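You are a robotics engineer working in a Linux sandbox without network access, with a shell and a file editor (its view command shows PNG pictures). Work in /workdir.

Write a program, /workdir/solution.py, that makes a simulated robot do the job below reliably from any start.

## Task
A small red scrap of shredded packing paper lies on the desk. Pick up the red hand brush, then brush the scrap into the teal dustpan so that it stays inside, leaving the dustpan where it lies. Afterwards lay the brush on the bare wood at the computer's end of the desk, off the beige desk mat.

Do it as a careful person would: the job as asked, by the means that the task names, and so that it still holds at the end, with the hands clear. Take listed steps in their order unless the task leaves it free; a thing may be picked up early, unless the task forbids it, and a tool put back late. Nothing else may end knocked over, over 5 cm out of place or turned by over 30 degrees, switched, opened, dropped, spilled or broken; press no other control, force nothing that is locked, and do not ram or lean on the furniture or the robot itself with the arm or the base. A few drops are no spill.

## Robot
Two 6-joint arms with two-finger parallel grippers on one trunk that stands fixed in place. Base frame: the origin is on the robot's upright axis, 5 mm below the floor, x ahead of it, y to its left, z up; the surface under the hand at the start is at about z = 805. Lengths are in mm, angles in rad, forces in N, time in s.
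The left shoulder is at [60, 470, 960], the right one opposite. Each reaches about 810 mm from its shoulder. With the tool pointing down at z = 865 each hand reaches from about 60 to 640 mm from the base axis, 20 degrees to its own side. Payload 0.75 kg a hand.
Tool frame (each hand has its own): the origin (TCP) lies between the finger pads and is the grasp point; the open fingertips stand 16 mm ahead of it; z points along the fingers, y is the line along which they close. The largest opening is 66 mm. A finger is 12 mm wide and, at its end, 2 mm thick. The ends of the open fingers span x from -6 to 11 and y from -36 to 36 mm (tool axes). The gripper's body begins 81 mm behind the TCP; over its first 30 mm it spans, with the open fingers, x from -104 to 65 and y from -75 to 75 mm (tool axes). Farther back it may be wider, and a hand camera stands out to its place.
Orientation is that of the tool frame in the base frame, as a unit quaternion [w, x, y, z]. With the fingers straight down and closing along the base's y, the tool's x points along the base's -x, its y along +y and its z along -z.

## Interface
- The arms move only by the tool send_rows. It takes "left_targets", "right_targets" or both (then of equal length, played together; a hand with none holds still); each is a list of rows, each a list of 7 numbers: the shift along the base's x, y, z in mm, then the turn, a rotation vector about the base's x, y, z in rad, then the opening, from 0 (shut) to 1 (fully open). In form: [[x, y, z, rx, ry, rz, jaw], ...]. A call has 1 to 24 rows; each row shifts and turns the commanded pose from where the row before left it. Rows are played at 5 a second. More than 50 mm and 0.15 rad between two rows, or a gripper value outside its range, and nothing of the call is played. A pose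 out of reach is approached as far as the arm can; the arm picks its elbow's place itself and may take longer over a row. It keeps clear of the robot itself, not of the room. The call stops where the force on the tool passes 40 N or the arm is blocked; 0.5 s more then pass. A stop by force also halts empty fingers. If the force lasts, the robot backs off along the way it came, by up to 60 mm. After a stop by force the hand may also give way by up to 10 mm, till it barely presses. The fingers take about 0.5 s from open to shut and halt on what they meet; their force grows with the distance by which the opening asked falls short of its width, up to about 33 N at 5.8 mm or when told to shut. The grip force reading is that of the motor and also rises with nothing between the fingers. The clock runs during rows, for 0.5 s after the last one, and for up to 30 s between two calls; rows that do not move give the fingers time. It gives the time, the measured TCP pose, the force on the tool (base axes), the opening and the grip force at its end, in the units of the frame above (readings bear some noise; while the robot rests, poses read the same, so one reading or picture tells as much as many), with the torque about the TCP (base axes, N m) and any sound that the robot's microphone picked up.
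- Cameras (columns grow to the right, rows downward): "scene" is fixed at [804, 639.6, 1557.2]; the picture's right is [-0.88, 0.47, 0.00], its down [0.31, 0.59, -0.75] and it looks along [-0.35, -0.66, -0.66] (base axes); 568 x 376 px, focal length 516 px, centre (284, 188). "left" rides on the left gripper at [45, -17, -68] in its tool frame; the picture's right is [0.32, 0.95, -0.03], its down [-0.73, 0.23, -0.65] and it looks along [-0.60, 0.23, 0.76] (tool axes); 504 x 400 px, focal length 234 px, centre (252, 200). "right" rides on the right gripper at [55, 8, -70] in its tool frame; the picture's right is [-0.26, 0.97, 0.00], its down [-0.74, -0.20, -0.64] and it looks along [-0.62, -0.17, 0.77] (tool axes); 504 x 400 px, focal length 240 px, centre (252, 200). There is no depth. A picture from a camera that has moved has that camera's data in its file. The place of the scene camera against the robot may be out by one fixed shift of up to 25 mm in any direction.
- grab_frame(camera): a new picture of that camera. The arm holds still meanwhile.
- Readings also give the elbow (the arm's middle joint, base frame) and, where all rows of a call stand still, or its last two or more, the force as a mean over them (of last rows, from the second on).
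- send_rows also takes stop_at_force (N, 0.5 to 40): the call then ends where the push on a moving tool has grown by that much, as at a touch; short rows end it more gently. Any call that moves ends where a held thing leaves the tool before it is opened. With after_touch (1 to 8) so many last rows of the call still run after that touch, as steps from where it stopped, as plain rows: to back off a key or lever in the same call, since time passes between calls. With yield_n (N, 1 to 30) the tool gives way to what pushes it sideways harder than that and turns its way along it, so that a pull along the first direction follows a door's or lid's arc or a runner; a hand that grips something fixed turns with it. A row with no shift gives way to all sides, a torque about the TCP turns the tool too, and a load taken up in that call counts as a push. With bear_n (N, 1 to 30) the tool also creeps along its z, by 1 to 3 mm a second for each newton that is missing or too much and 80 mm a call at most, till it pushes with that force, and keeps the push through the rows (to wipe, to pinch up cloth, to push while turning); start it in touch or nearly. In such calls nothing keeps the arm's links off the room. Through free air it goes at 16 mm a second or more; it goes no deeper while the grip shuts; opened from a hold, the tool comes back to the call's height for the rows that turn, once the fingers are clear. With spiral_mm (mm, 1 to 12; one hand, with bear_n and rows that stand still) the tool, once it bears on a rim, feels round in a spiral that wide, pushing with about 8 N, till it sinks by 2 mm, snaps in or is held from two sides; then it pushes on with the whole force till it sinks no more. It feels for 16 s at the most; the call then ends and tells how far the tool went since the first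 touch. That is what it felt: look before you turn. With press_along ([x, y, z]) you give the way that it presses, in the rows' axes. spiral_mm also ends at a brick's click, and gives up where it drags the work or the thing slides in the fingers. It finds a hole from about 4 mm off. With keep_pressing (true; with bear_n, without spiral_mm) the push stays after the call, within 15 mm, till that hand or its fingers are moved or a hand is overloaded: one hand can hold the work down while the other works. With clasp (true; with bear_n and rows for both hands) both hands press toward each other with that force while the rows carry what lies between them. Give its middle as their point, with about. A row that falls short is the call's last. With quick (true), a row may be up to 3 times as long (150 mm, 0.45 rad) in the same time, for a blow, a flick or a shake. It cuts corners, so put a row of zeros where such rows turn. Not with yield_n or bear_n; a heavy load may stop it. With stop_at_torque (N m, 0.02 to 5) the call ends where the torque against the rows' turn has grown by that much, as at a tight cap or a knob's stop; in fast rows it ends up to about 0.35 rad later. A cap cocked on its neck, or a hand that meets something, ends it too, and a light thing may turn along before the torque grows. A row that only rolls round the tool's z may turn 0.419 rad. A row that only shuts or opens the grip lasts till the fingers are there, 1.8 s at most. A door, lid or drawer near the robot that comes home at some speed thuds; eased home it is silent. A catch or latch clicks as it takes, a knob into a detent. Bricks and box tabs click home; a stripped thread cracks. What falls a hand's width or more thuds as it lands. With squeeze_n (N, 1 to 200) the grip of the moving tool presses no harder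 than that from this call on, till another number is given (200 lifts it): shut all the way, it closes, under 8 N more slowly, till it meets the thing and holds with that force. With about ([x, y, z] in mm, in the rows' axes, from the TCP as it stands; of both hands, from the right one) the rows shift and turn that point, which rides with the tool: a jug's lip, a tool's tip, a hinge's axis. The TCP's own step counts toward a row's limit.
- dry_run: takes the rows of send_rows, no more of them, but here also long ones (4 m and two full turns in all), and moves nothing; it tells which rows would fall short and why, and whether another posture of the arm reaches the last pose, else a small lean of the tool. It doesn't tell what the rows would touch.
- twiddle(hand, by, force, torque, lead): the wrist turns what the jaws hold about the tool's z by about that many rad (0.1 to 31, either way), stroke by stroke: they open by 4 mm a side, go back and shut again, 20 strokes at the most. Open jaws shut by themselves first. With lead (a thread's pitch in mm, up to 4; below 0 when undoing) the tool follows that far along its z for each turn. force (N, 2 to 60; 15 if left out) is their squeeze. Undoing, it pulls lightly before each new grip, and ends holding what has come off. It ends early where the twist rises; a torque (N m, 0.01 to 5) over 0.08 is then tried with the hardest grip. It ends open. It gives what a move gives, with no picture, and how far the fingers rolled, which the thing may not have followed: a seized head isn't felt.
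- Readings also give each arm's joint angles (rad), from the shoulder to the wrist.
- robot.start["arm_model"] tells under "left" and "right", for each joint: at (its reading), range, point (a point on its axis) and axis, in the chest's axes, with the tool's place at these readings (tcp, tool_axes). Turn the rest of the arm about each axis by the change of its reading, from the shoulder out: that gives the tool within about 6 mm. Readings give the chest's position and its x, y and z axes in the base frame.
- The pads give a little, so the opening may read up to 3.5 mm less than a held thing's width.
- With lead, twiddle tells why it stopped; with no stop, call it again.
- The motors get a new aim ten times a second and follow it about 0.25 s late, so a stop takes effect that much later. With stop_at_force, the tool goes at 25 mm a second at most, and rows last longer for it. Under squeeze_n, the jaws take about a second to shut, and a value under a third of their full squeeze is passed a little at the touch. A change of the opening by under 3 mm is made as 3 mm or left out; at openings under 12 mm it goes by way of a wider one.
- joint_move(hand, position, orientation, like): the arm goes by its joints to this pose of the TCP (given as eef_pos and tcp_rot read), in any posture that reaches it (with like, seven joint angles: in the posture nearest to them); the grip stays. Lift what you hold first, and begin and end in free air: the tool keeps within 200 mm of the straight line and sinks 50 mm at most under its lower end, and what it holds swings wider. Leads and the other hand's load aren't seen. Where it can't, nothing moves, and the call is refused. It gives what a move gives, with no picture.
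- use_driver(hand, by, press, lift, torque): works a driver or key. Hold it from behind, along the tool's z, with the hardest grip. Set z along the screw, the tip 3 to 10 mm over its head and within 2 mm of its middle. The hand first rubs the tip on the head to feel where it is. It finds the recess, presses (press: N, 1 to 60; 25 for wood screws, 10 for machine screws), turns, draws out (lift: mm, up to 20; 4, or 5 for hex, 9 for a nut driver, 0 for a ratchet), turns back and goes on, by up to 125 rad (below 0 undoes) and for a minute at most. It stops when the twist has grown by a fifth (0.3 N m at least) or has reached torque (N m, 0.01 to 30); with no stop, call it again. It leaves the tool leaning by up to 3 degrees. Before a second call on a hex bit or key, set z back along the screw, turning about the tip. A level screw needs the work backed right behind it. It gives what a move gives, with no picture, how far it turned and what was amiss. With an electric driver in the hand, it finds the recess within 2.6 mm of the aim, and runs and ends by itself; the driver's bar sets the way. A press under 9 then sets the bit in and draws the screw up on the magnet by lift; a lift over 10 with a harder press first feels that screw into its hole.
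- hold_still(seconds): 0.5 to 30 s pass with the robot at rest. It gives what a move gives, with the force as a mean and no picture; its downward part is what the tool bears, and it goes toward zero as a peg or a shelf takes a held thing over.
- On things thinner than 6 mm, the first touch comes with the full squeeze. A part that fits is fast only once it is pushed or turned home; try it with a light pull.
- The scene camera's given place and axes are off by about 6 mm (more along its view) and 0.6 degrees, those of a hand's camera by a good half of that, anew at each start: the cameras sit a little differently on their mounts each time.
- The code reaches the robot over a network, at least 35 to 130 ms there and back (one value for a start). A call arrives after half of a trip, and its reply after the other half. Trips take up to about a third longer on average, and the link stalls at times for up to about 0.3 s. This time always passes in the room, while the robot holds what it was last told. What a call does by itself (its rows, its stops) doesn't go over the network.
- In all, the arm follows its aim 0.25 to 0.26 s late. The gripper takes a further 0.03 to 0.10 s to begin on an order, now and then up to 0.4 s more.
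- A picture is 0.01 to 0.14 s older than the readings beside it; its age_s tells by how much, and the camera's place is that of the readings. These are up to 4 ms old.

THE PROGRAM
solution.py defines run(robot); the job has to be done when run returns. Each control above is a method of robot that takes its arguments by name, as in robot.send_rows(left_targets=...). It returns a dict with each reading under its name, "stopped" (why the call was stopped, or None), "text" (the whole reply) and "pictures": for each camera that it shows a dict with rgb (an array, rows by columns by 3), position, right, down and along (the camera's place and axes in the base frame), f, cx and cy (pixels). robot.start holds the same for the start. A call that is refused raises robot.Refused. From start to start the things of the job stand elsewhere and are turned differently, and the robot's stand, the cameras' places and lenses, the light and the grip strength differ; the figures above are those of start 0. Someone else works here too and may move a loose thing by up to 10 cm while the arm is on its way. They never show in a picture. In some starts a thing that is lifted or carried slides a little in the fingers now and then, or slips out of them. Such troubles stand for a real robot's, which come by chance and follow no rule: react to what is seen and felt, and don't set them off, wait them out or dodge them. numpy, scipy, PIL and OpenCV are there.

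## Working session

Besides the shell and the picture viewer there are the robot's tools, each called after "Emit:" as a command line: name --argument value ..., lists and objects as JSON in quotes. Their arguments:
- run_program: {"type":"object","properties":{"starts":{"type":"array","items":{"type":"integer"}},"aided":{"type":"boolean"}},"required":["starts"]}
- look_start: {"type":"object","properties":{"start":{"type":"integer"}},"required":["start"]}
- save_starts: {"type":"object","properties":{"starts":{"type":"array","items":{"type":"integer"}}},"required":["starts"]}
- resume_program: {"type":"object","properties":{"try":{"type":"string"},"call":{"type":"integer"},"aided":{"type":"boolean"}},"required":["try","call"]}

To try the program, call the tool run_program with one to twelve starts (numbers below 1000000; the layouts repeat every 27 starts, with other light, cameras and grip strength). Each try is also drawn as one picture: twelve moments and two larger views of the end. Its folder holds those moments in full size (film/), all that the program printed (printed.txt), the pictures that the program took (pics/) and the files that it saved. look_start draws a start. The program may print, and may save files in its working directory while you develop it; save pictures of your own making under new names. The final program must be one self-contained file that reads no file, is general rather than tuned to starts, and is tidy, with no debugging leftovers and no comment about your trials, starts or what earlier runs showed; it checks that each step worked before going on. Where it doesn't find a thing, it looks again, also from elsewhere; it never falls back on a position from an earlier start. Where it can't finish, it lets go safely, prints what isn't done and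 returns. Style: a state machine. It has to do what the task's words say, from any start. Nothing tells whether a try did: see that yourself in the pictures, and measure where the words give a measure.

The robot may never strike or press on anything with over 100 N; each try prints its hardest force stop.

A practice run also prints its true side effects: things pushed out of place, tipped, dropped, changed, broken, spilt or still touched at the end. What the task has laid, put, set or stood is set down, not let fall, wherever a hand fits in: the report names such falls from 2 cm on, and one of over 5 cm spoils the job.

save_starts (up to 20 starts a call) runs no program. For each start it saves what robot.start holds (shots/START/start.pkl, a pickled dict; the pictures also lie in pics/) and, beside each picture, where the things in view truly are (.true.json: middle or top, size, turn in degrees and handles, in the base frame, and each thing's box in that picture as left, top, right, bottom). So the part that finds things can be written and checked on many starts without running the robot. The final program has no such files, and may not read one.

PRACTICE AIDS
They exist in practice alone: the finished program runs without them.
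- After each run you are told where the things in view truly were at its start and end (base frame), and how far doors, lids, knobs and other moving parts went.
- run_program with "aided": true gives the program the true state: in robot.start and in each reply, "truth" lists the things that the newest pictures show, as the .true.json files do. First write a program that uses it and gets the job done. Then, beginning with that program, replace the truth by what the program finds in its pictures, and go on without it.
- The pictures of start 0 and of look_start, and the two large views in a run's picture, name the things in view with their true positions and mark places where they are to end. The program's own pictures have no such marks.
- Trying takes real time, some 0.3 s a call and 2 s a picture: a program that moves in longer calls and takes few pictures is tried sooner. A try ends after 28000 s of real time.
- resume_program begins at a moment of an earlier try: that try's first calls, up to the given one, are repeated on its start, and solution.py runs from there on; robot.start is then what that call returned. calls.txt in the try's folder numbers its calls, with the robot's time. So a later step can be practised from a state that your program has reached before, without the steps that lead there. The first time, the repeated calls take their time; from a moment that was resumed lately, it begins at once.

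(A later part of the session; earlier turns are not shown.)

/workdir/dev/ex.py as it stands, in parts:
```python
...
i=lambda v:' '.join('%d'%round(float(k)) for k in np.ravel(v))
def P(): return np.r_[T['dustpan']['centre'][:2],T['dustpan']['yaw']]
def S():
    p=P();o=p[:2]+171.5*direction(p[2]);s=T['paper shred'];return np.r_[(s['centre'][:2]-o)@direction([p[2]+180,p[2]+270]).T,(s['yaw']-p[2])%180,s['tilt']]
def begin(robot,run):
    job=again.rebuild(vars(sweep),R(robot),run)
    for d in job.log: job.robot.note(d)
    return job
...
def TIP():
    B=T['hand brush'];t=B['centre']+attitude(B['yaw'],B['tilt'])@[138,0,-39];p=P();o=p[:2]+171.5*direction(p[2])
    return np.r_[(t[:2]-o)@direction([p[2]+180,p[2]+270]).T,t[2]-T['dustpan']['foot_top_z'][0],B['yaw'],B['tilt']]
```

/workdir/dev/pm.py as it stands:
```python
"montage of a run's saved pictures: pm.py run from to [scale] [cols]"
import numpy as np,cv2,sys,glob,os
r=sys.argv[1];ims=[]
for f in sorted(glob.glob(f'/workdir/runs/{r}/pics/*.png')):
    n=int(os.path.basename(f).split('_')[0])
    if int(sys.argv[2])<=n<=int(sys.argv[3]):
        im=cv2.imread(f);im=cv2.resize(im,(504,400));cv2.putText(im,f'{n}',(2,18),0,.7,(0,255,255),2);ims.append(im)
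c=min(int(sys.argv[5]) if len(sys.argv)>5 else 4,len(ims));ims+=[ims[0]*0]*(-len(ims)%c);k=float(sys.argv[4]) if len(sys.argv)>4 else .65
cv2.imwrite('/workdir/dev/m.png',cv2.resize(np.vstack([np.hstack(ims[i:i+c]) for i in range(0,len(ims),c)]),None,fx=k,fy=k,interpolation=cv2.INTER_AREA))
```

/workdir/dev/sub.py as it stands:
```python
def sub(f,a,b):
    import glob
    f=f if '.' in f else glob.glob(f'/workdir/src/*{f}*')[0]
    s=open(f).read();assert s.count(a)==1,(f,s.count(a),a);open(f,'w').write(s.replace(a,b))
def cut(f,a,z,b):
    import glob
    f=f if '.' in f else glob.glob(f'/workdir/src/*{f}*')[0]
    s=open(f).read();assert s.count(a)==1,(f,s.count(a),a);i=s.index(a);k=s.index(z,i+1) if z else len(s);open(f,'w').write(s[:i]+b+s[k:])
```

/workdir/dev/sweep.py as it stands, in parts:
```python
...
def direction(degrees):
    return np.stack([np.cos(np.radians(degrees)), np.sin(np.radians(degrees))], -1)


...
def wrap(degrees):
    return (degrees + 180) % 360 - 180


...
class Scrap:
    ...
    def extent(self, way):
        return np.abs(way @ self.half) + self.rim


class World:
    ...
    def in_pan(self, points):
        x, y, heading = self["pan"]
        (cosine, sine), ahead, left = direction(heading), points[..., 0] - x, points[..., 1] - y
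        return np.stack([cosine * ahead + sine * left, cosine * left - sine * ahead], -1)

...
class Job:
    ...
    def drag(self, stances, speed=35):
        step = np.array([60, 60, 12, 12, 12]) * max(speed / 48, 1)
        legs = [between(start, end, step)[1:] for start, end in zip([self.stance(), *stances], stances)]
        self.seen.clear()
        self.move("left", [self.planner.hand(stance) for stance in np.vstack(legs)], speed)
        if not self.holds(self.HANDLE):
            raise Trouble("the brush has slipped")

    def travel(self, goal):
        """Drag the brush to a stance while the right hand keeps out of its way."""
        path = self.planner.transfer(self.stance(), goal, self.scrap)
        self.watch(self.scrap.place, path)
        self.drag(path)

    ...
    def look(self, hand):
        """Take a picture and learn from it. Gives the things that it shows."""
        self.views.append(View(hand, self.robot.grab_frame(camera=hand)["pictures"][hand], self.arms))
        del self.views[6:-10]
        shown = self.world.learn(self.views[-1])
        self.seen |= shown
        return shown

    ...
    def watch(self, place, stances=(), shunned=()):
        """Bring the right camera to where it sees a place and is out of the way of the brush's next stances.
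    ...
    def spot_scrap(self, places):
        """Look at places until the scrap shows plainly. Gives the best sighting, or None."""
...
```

```bash
cd /workdir
cat > dev/rake.py <<'E'
from ex import *
import signal,traceback
def trial(j,h,a,p0,rate,p1,lean=22,lean1=22,course=0,pace=7,delay=0,show=1):
    w=j.world;c=j.scrap;H=wrap(w['pan'][2]-180+h);d=direction(H);way=direction(w['pan'][2]+course);n=direction(H-90)
    def at(s,c):
        k=way@direction(w['pan'][2]);u=w.in_pan(c.place)[0]+s*k;f=np.clip((u+3-delay)*rate/(p1-p0),0,1)
        return np.r_[c.place+way*s-a*d-13*n,H,p0+f*(p1-p0),lean+f*(lean1-lean)]
    s0=-c.extent(n)-10;A=at(s0,c)
    j.travel(A);c=j.spot_scrap([c.place]) or c
    D=(40-w.in_pan(c.place)[0])/(way@direction(w['pan'][2]))
    path=[at(s,c) for s in np.arange(s0,D,pace)]
    j.watch(c.place,path[::-1]);j.drag(path[:1]);j.look('right');s0=S();P0=P()
    print(' want',i(w.in_pan(path[0])),'tip',i(TIP()))
    if show:
        for q in path[1:]: j.drag([q]);print('  ',i(TIP()[:3]),'p%.1f'%q[3],'|',i(S()),'|',i(wrap(P()-P0)))
    else: j.drag(path[1:],max(1.5*pace,30))
    j.look('right');s1=S()
    j.drag([path[-1]-np.r_[way*22,0,0,path[-1][4]]],20);j.scrap=Scrap(c.place+way*D,np.zeros(2));c=j.spot_scrap([j.scrap.place,c.place])
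    print((h,a,p0,rate,p1),i(s0),'->',i(s1),'|',i(S()),'seen',c and i(w.in_pan(c.place)),'dpan',i(wrap(P()-P0)))
    if c: j.scrap=c
    return not c or w.in_pan(c.place)[0]>5
def main(robot,run,V):
    def bark(*a): raise SystemError('watchdog')
    signal.signal(signal.SIGALRM,bark);signal.alarm(1200)
    try:
        j=begin(robot,run);j.scrap=j.spot_scrap([j.scrap.place]) or j.scrap
        for v in V:
            if trial(j,*v): break
    except BaseException: print(traceback.format_exc()[-500:])
    signal.alarm(0)
E
cat > solution.py <<'E'
import sys;sys.path.insert(0,'/workdir/dev')
from rake import main
def run(robot): main(robot,'032_start70',[(-67,-36,3,.25,11)])
E
```

```text
(no output)
```

Emit:
resume_program --try "032_start70" --call 74 --aided true

```text
start 70: the program ran to its end; ended at 162 s after 17 calls; force stops 0; side effects: hand brush is still touched; picture: runs/046_start70/film.png
truly, at the start (base frame, mm): hand brush middle [416.0, 133.0, 847.0], turned -93.0 degrees; paper shred middle [329.0, 21.0, 807.0], turned 57.0 degrees; dustpan top [541.0, -218.0, 811.0], turned 0.0 degrees; standing desk right end top [493.0, -132.0, 806.0], turned -93.0 degrees; dustpan middle [503.0, -218.0, 837.0], turned 0.0 degrees; mouse middle [573.0, 246.0, 829.0], turned -105.0 degrees; computer glass door middle [469.0, -520.0, 931.0], turned to 0.0 degrees (shut 0.0, open 100.0); desk keyboard second control key middle [571.0, 393.0, 835.0], slid to -0.0 (shut 0.0, open 4.0); desk keyboard menu key middle [571.0, 417.0, 835.0], slid to -0.0 (shut 0.0, open 4.0); desk keyboard second shift key middle [590.0, 407.0, 835.0], slid to -0.0 (shut 0.0, open 4.0)
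truly, at the end (base frame, mm): hand brush middle [625.0, -133.0, 870.0], turned -67.0 degrees; paper shred middle [648.0, -238.0, 812.0], turned 132.0 degrees; dustpan top [541.0, -218.0, 811.0], turned 0.0 degrees; standing desk right end top [493.0, -132.0, 806.0], turned -93.0 degrees; dustpan middle [503.0, -218.0, 838.0], turned 0.0 degrees; mini radio power button middle [810.0, 38.0, 983.0], slid to -0.0 (shut 0.0, open 2.0); mini radio tuning dial middle [802.0, 49.0, 1017.0], turned to 0.0 degrees (shut 0.0, open 270.0); keycap box middle [830.0, -138.0, 860.0], turned -85.0 degrees; mouse middle [573.0, 246.0, 829.0], turned -105.0 degrees; mini radio middle [843.0, 71.0, 1002.0], turned -93.0 degrees; computer glass door middle [469.0, -520.0, 931.0], turned to 0.0 degrees (shut 0.0, open 100.0); monitor power button middle [795.0, 154.0, 1018.0], slid to -0.0 (shut 0.0, open 2.0); spare keyboard middle [790.0, 204.0, 896.0], turned -93.0 degrees; toadstool figure middle [838.0, 71.0, 1106.0], turned -73.0 degrees; computer middle [697.0, -552.0, 916.0], turned -93.0 degrees; elephant plush middle [766.0, -522.0, 1242.0]
truly, parts that move: computer glass door turns from 0 (shut) to 100 (open) degrees: 0 at the start, 0 to 0 on the way, 0 at the end; desk keyboard second control key slides from 0 (shut) to 4 (open) mm: -0 at the start, -0 to -0 on the way, -0 at the end; desk keyboard menu key slides from 0 (shut) to 4 (open) mm: -0 at the start, -0 to -0 on the way, -0 at the end; desk keyboard second shift key slides from 0 (shut) to 4 (open) mm: -0 at the start, -0 to -0 on the way, -0 at the end; mini radio power button slides from 0 (shut) to 2 (open) mm: -0 at the start, -0 to -0 on the way, -0 at the end; mini radio tuning dial turns from 0 (shut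) to 270 (open) degrees: 0 at the start, 0 to 0 on the way, 0 at the end; monitor power button slides from 0 (shut) to 2 (open) mm: -0 at the start, -0 to -0 on the way, -0 at the end
 want -51 32 tip -20 21 -45 -67 19
   -15 21 -47 p3.0 | -6 4 112 3 | 0 0 0
   -8 20 -46 p3.0 | 1 8 109 9 | 0 0 0
   -6 18 -43 p3.0 | 1 8 109 9 | 0 0 0
   12 23 -42 p4.6 | 17 15 118 17 | 0 0 0
   15 23 -41 p6.3 | 17 15 118 10 | 0 0 0
   19 23 -35 p8.1 | 20 17 125 10 | 0 0 0
   25 25 -33 p9.8 | 22 18 130 10 | 0 0 0
   28 22 -30 p11.0 | 25 19 135 10 | 0 0 0
   29 16 -29 p11.0 | 25 19 135 10 | 0 0 0
(-67, -36, 3, 0.25, 11) -10 3 108 0 -> 25 19 135 10 | 26 20 132 10 seen None dpan 0 0 0
```

```bash
cd /workdir; python - <<'E'
import sys;sys.path.insert(0,'dev')
from sub import *
sub('dev/rake.py',"print('  ',i(TIP()[:3]),'p%.1f'%q[3],","print('  ',i(w.in_pan(q)),'p%.1f'%q[3],'z',T['hand brush']['centre'][2],")
sub('dev/rake.py',"    print(' want',i(w.in_pan(path[0])),'tip',i(TIP()))\n","")
E
cat > solution.py <<'E'
import sys;sys.path.insert(0,'/workdir/dev')
from rake import main
def run(robot): main(robot,'032_start70',[(-67,-36,2.5,.02,3)])
E
```

```text
(no output)
```

Emit:
resume_program --try "032_start70" --call 91 --aided true

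```text
start 70: the program ran to its end; ended at 199 s after 18 calls; force stops 0; side effects: hand brush is still touched; picture: runs/047_start70/film.png
truly, at the start (base frame, mm): hand brush middle [416.0, 133.0, 847.0], turned -93.0 degrees; paper shred middle [329.0, 21.0, 807.0], turned 57.0 degrees; dustpan top [541.0, -218.0, 811.0], turned 0.0 degrees; standing desk right end top [493.0, -132.0, 806.0], turned -93.0 degrees; dustpan middle [503.0, -218.0, 837.0], turned 0.0 degrees; mouse middle [573.0, 246.0, 829.0], turned -105.0 degrees; computer glass door middle [469.0, -520.0, 931.0], turned to 0.0 degrees (shut 0.0, open 100.0); desk keyboard second control key middle [571.0, 393.0, 835.0], slid to -0.0 (shut 0.0, open 4.0); desk keyboard menu key middle [571.0, 417.0, 835.0], slid to -0.0 (shut 0.0, open 4.0); desk keyboard second shift key middle [590.0, 407.0, 835.0], slid to -0.0 (shut 0.0, open 4.0)
truly, at the end (base frame, mm): hand brush middle [623.0, -128.0, 852.0], turned -68.0 degrees; dustpan top [541.0, -218.0, 811.0], turned 0.0 degrees; standing desk right end top [493.0, -132.0, 806.0], turned -93.0 degrees; dustpan middle [503.0, -218.0, 838.0], turned 0.0 degrees; mini radio power button middle [810.0, 38.0, 983.0], slid to -0.0 (shut 0.0, open 2.0); mouse middle [573.0, 246.0, 829.0], turned -105.0 degrees; mini radio tuning dial middle [802.0, 49.0, 1017.0], turned to 0.0 degrees (shut 0.0, open 270.0); keycap box middle [830.0, -138.0, 860.0], turned -85.0 degrees; mini radio middle [843.0, 71.0, 1002.0], turned -93.0 degrees; spare keyboard middle [790.0, 204.0, 896.0], turned -93.0 degrees; computer glass door middle [469.0, -520.0, 931.0], turned to 0.0 degrees (shut 0.0, open 100.0); desk keyboard second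 control key middle [571.0, 393.0, 836.0], slid to -0.0 (shut 0.0, open 4.0); desk keyboard second shift key middle [590.0, 407.0, 835.0], slid to -0.0 (shut 0.0, open 4.0); desk keyboard menu key middle [571.0, 417.0, 836.0], slid to -0.0 (shut 0.0, open 4.0)
truly, parts that move: computer glass door turns from 0 (shut) to 100 (open) degrees: 0 at the start, 0 to 0 on the way, 0 at the end; desk keyboard second control key slides from 0 (shut) to 4 (open) mm: -0 at the start, -0 to -0 on the way, -0 at the end; desk keyboard menu key slides from 0 (shut) to 4 (open) mm: -0 at the start, -0 to -0 on the way, -0 at the end; desk keyboard second shift key slides from 0 (shut) to 4 (open) mm: -0 at the start, -0 to -0 on the way, -0 at the end; desk keyboard slash key slides from 0 (shut) to 4 (open) mm: -0 at the start, -0 to -0 on the way, -0 at the end; mini radio tuning dial turns from 0 (shut) to 270 (open) degrees: 0 at the start, 0 to 0 on the way, 0 at the end; mini radio power button slides from 0 (shut) to 2 (open) mm: -0 at the start, -0 to -0 on the way, -0 at the end; desk keyboard semicolon key slides from 0 (shut) to 4 (open) mm: -0 at the start, -0 to -0 on the way, -0 at the end
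   -42 32 p2.5 z 843.0 | -10 22 98 0 | 0 0 0
   -35 32 p2.5 z 849.0 | -10 22 98 0 | 0 0 0
   -28 32 p2.5 z 846.0 | -10 22 98 0 | 0 0 0
   -21 32 p2.7 z 846.0 | -10 22 98 0 | 0 0 0
   -14 32 p2.8 z 848.0 | -10 22 98 0 | 0 0 0
   -7 32 p2.9 z 849.0 | -10 22 98 0 | 0 0 0
   0 32 p3.0 z 849.0 | -10 22 98 0 | 0 0 0
   7 32 p3.0 z 850.0 | -10 22 98 0 | 0 0 0
(-67, -36, 2.5, 0.02, 3) -10 22 98 0 -> -10 22 98 0 | -10 22 98 0 seen None dpan 0 0 0
```

```bash
cd /workdir; ls runs/047_start70/pics | grep png | tr '\n' ' '; python dev/pm.py 047_start70 0 300 0.9 3
```

```text
115_right.png 118_right.png 120_right.png 129_right.png 132_right.png 134_right.png 
```

View /workdir/dev/m.png

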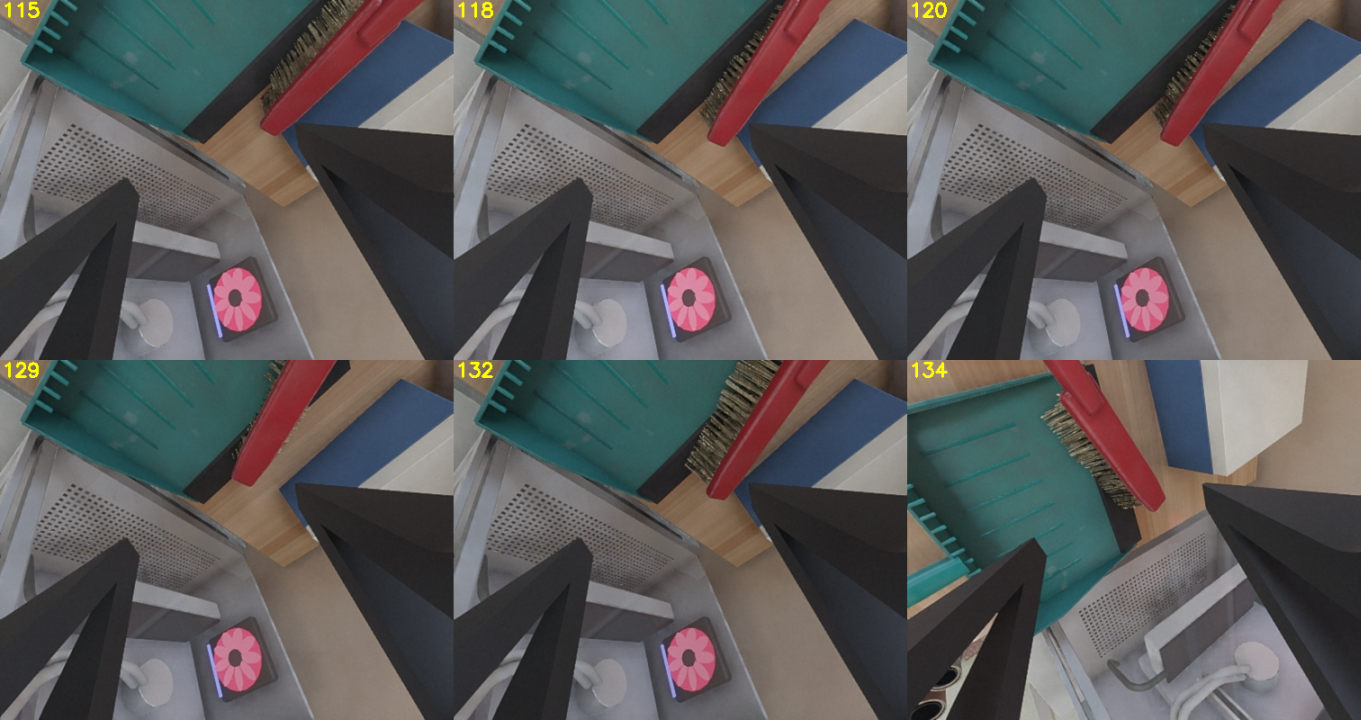

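```bash
cd /workdir; sed -n 78,90p runs/032_start70/calls.txt | tr '\n' ';'; sed -n 50,58p runs/032_start78/calls.txt | tr '\n' ';'
```

```text
78 149.0 s send_rows;79 151.6 s send_rows;80 153.2 s send_rows;81 153.3 s grab_frame;82 155.9 s send_rows;83 156.1 s grab_frame;84 158.5 s send_rows;85 158.7 s grab_frame;86 162.6 s send_rows;87 162.8 s grab_frame;88 163.4 s grab_frame;89 168.0 s send_rows;90 173.5 s send_rows;50 93.2 s send_rows;51 93.4 s grab_frame;52 97.2 s send_rows;53 98.3 s send_rows;54 101.7 s send_rows;55 103.2 s send_rows;56 103.3 s grab_frame;57 110.1 s send_rows;58 110.3 s grab_frame;
```

Emit:
resume_program --try "032_start70" --call 87 --aided true

```text
start 70: the program ran to its end; ended at 163 s after 0 calls; force stops 0; side effects: hand brush is still touched; picture: runs/048_start70/film.png
truly, at the start (base frame, mm): hand brush middle [416.0, 133.0, 847.0], turned -93.0 degrees; paper shred middle [329.0, 21.0, 807.0], turned 57.0 degrees; dustpan top [541.0, -218.0, 811.0], turned 0.0 degrees; standing desk right end top [493.0, -132.0, 806.0], turned -93.0 degrees; dustpan middle [503.0, -218.0, 837.0], turned 0.0 degrees; mouse middle [573.0, 246.0, 829.0], turned -105.0 degrees; computer glass door middle [469.0, -520.0, 931.0], turned to 0.0 degrees (shut 0.0, open 100.0); desk keyboard second control key middle [571.0, 393.0, 835.0], slid to -0.0 (shut 0.0, open 4.0); desk keyboard menu key middle [571.0, 417.0, 835.0], slid to -0.0 (shut 0.0, open 4.0); desk keyboard second shift key middle [590.0, 407.0, 835.0], slid to -0.0 (shut 0.0, open 4.0)
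truly, at the end (base frame, mm): hand brush middle [593.0, -128.0, 863.0], turned -66.0 degrees; paper shred middle [681.0, -223.0, 808.0], turned 98.0 degrees; dustpan top [541.0, -218.0, 811.0], turned 0.0 degrees; standing desk right end top [493.0, -132.0, 806.0], turned -93.0 degrees; dustpan middle [503.0, -218.0, 838.0], turned 0.0 degrees; mouse middle [573.0, 246.0, 829.0], turned -105.0 degrees; mini radio power button middle [810.0, 38.0, 983.0], slid to -0.0 (shut 0.0, open 2.0); mini radio tuning dial middle [802.0, 49.0, 1017.0], turned to 0.0 degrees (shut 0.0, open 270.0); keycap box middle [830.0, -138.0, 860.0], turned -85.0 degrees; mini radio middle [843.0, 71.0, 1002.0], turned -93.0 degrees; spare keyboard middle [790.0, 204.0, 896.0], turned -93.0 degrees; computer glass door middle [469.0, -520.0, 931.0], turned to 0.0 degrees (shut 0.0, open 100.0)
truly, parts that move: computer glass door turns from 0 (shut) to 100 (open) degrees: 0 at the start, 0 to 0 on the way, 0 at the end; desk keyboard second control key slides from 0 (shut) to 4 (open) mm: -0 at the start, -0 to -0 on the way, -0 at the end; desk keyboard menu key slides from 0 (shut) to 4 (open) mm: -0 at the start, -0 to -0 on the way, -0 at the end; desk keyboard second shift key slides from 0 (shut) to 4 (open) mm: -0 at the start, -0 to -0 on the way, -0 at the end; mini radio power button slides from 0 (shut) to 2 (open) mm: -0 at the start, -0 to -0 on the way, -0 at the end; mini radio tuning dial turns from 0 (shut) to 270 (open) degrees: 0 at the start, 0 to 0 on the way, 0 at the end; monitor power button slides from 0 (shut) to 2 (open) mm: -0 at the start, -0 to -0 on the way, -0 at the end
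Traceback (most recent call last):
  File "/workdir/dev/rake.py", line 25, in main
    j=begin(robot,run);j.scrap=j.spot_scrap([j.scrap.place]) or j.scrap
  File "/workdir/dev/ex.py", line 19, in begin
    job=again.rebuild(vars(sweep),R(robot),run)
  File "/workdir/dev/again.py", line 28, in rebuild
    else: raise SystemError('no such moment')
          ^^^^^^^^^^^^^^^^^^^^^^^^^^^^^^^^^^^
SystemError: no such moment
```

Emit:
resume_program --try "032_start70" --call 86 --aided true

```text
start 70: the program ran to its end; ended at 194 s after 20 calls; force stops 0; side effects: hand brush is still touched; picture: runs/049_start70/film.png
truly, at the start (base frame, mm): hand brush middle [416.0, 133.0, 847.0], turned -93.0 degrees; paper shred middle [329.0, 21.0, 807.0], turned 57.0 degrees; dustpan top [541.0, -218.0, 811.0], turned 0.0 degrees; standing desk right end top [493.0, -132.0, 806.0], turned -93.0 degrees; dustpan middle [503.0, -218.0, 837.0], turned 0.0 degrees; mouse middle [573.0, 246.0, 829.0], turned -105.0 degrees; computer glass door middle [469.0, -520.0, 931.0], turned to 0.0 degrees (shut 0.0, open 100.0); desk keyboard second control key middle [571.0, 393.0, 835.0], slid to -0.0 (shut 0.0, open 4.0); desk keyboard menu key middle [571.0, 417.0, 835.0], slid to -0.0 (shut 0.0, open 4.0); desk keyboard second shift key middle [590.0, 407.0, 835.0], slid to -0.0 (shut 0.0, open 4.0)
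truly, at the end (base frame, mm): hand brush middle [623.0, -128.0, 852.0], turned -68.0 degrees; paper shred middle [681.0, -222.0, 808.0], turned 93.0 degrees; dustpan top [544.0, -223.0, 811.0], turned 1.0 degrees; standing desk right end top [493.0, -132.0, 806.0], turned -93.0 degrees; dustpan middle [506.0, -224.0, 838.0], turned 1.0 degrees; mini radio power button middle [810.0, 38.0, 983.0], slid to -0.0 (shut 0.0, open 2.0); mouse middle [573.0, 246.0, 829.0], turned -105.0 degrees; mini radio tuning dial middle [802.0, 49.0, 1017.0], turned to 0.0 degrees (shut 0.0, open 270.0); keycap box middle [830.0, -138.0, 860.0], turned -85.0 degrees; spare keyboard middle [790.0, 204.0, 896.0], turned -93.0 degrees; mini radio middle [843.0, 71.0, 1002.0], turned -93.0 degrees; computer glass door middle [469.0, -520.0, 931.0], turned to 0.0 degrees (shut 0.0, open 100.0)
truly, parts that move: computer glass door turns from 0 (shut) to 100 (open) degrees: 0 at the start, 0 to 0 on the way, 0 at the end; desk keyboard second control key slides from 0 (shut) to 4 (open) mm: -0 at the start, -0 to -0 on the way, -0 at the end; desk keyboard menu key slides from 0 (shut) to 4 (open) mm: -0 at the start, -0 to -0 on the way, -0 at the end; desk keyboard second shift key slides from 0 (shut) to 4 (open) mm: -0 at the start, -0 to -0 on the way, -0 at the end; mini radio power button slides from 0 (shut) to 2 (open) mm: -0 at the start, -0 to -0 on the way, -0 at the end; mini radio tuning dial turns from 0 (shut) to 270 (open) degrees: 0 at the start, 0 to 0 on the way, 0 at the end; monitor power button slides from 0 (shut) to 2 (open) mm: -0 at the start, -0 to -0 on the way, -0 at the end
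   -41 29 p2.5 z 852.0 | -3 2 96 0 | 0 0 0
   -34 29 p2.5 z 852.0 | -3 2 96 0 | 0 0 0
   -27 29 p2.5 z 854.0 | -4 1 96 0 | 0 0 0
   -20 29 p2.7 z 849.0 | -3 1 96 0 | 0 0 0
   -13 29 p2.8 z 849.0 | -3 1 95 0 | 0 0 0
   -6 29 p3.0 z 849.0 | -4 1 92 0 | 0 0 0
   1 28 p3.0 z 849.0 | -4 1 92 0 | 0 0 0
   8 28 p3.0 z 850.0 | -4 1 92 0 | 0 0 0
(-67, -36, 2.5, 0.02, 3) -3 2 96 0 -> -4 1 92 0 | -4 1 92 0 seen None dpan 0 0 0
```

```bash
cd /workdir
grep -h ROW runs/042_*/rig.txt runs/041_*/rig.txt | head -50; ls runs/042_start19; grep -n "note(" -B12 runs/042_start19/solution.py 2>/dev/null | head -40
```

```text
ROW 0 20 22 3 -30 -69 94 -17 3 25 1 79 35 23 1
ROW 0 10 35 10 -18 -68 81 -22 -3 162 0 110 65 125 1
ROW 0 20 -10 15 -12 -73 96 100 -34 83 0 143 -4 82 1
ROW 0 10 35 10 -18 -55 101 -30 -1 4 0 999 0 0 0
ROW 0 10 5 15 -12 -51 106 -33 -5 154 0 -5 -6 153 0
ROW 0 38 22 5 -40 -64 112 -5 -6 153 0 79 -4 154 0
ROW 0 20 22 10 -18 -46 102 -20 -12 53 0 999 0 0 0
ROW 0 20 5 10 -18 -69 83 -31 -1 49 0 -12 6 56 1
ROW 0 38 -10 10 -18 -55 103 -12 6 56 0 -11 8 56 0
ROW 1 20 22 15 -12 -69 112 -11 8 56 0 999 0 0 2
ROW 0 20 35 5 -22 -57 86 -24 15 139 0 -1 37 131 0
ROW 0 38 5 5 -40 -56 101 -1 37 131 180 -2 32 127 23
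ROW 0 38 5 15 -12 -70 115 -2 32 127 180 999 0 0 5
ROW 0 10 35 15 -12 -81 96 -23 10 82 180 -13 18 91 1
ROW 1 10 22 3 -30 -53 95 -15 -7 161 163 203 -231 31 1
ROW 0 10 5 3 -30 -63 107 -5 0 130 180 270 76 167 0
ROW 0 20 22 5 -22 -64 90 -7 31 7 177 74 74 24 5
ROW 0 20 22 15 -12 -52 92 -32 15 174 180 -25 19 173 0
ROW 0 10 35 10 -18 -50 114 -25 19 173 180 -77 -5 105 0
ROW 0 38 22 3 -30 -58 107 -30 -8 78 0 999 0 0 42
ROW 0 10 5 15 -12 -83 73 -14 -2 120 90 999 0 0 55
ROW 0 20 35 5 -40 -66 93 -13 4 37 180 -1 15 89 1
ROW 0 38 5 5 -22 -78 82 -1 15 89 180 -2 16 89 1
ROW 0 38 5 5 -40 -80 96 -2 16 89 180 -18 3 86 51
ROW 1 20 22 10 -18 -56 104 -37 1 165 180 292 44 173 1
ROW 1 20 22 10 -18 -75 101 -31 17 43 -31 17 43 90 0 -31 17 43 90 0
ROW 2 40 0 20 -12 -40 168 65 28 109 65 28 109 180 0 65 28 109 180 0
calls.txt
film
film.png
pics
printed.txt
res.pkl
rig.txt
solution.py
13-        if kind==2: l=0;p=rng.choice([20,32]);a=-12;h=rng.uniform(-35,0);phi=rng.uniform(160,185);ru=32
14-        way=direction(h-phi);t=s-a*direction(h);c=way@direction(w['pan'][2]);d=(62-u)/max(c,.1)
15-        A=np.r_[t-way*(ru+j.scrap.extent(way)),h,p,l];B=np.r_[t+d*way,h,p,l];K=np.linspace(A,B,4)
16-        if c>.55 and pl.risk(K[:,:2],K[:,2:]).max()<2.5: break
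17-    else: return
18-    pace=rng.choice([10,20,38]);path=between(A,B,pace)
19-    if kind==1: path[:,4]=np.interp(w.in_pan(path[:,:2]+a*direction(h))[:,0],[-5,35],[22,-15])
20-    g.go(A);p0=w['pan'].copy()
21-    j.drag(path[1:],48);j.scrap=Scrap(s+way*d,j.scrap.half);j.look('right')
22-    sc=j.sighting(j.views[-1:]) or j.spot_scrap([j.scrap.place,s])
23-    if not sc: j.drag([np.r_[B[:2]-25*way,B[2],p+10,-10]],20);sc=j.spot_scrap([j.scrap.place,w.from_pan([190,60]),j.scrap.place])
24-    if sc: j.scrap=sc
25:    g.note(kind,pace,l,p,a,h-wrap(p0[2]-180),phi,u,v,a0,t0,*(g.uva() if sc else (999,0,0)),length((w['pan']-p0)[:2]))
```

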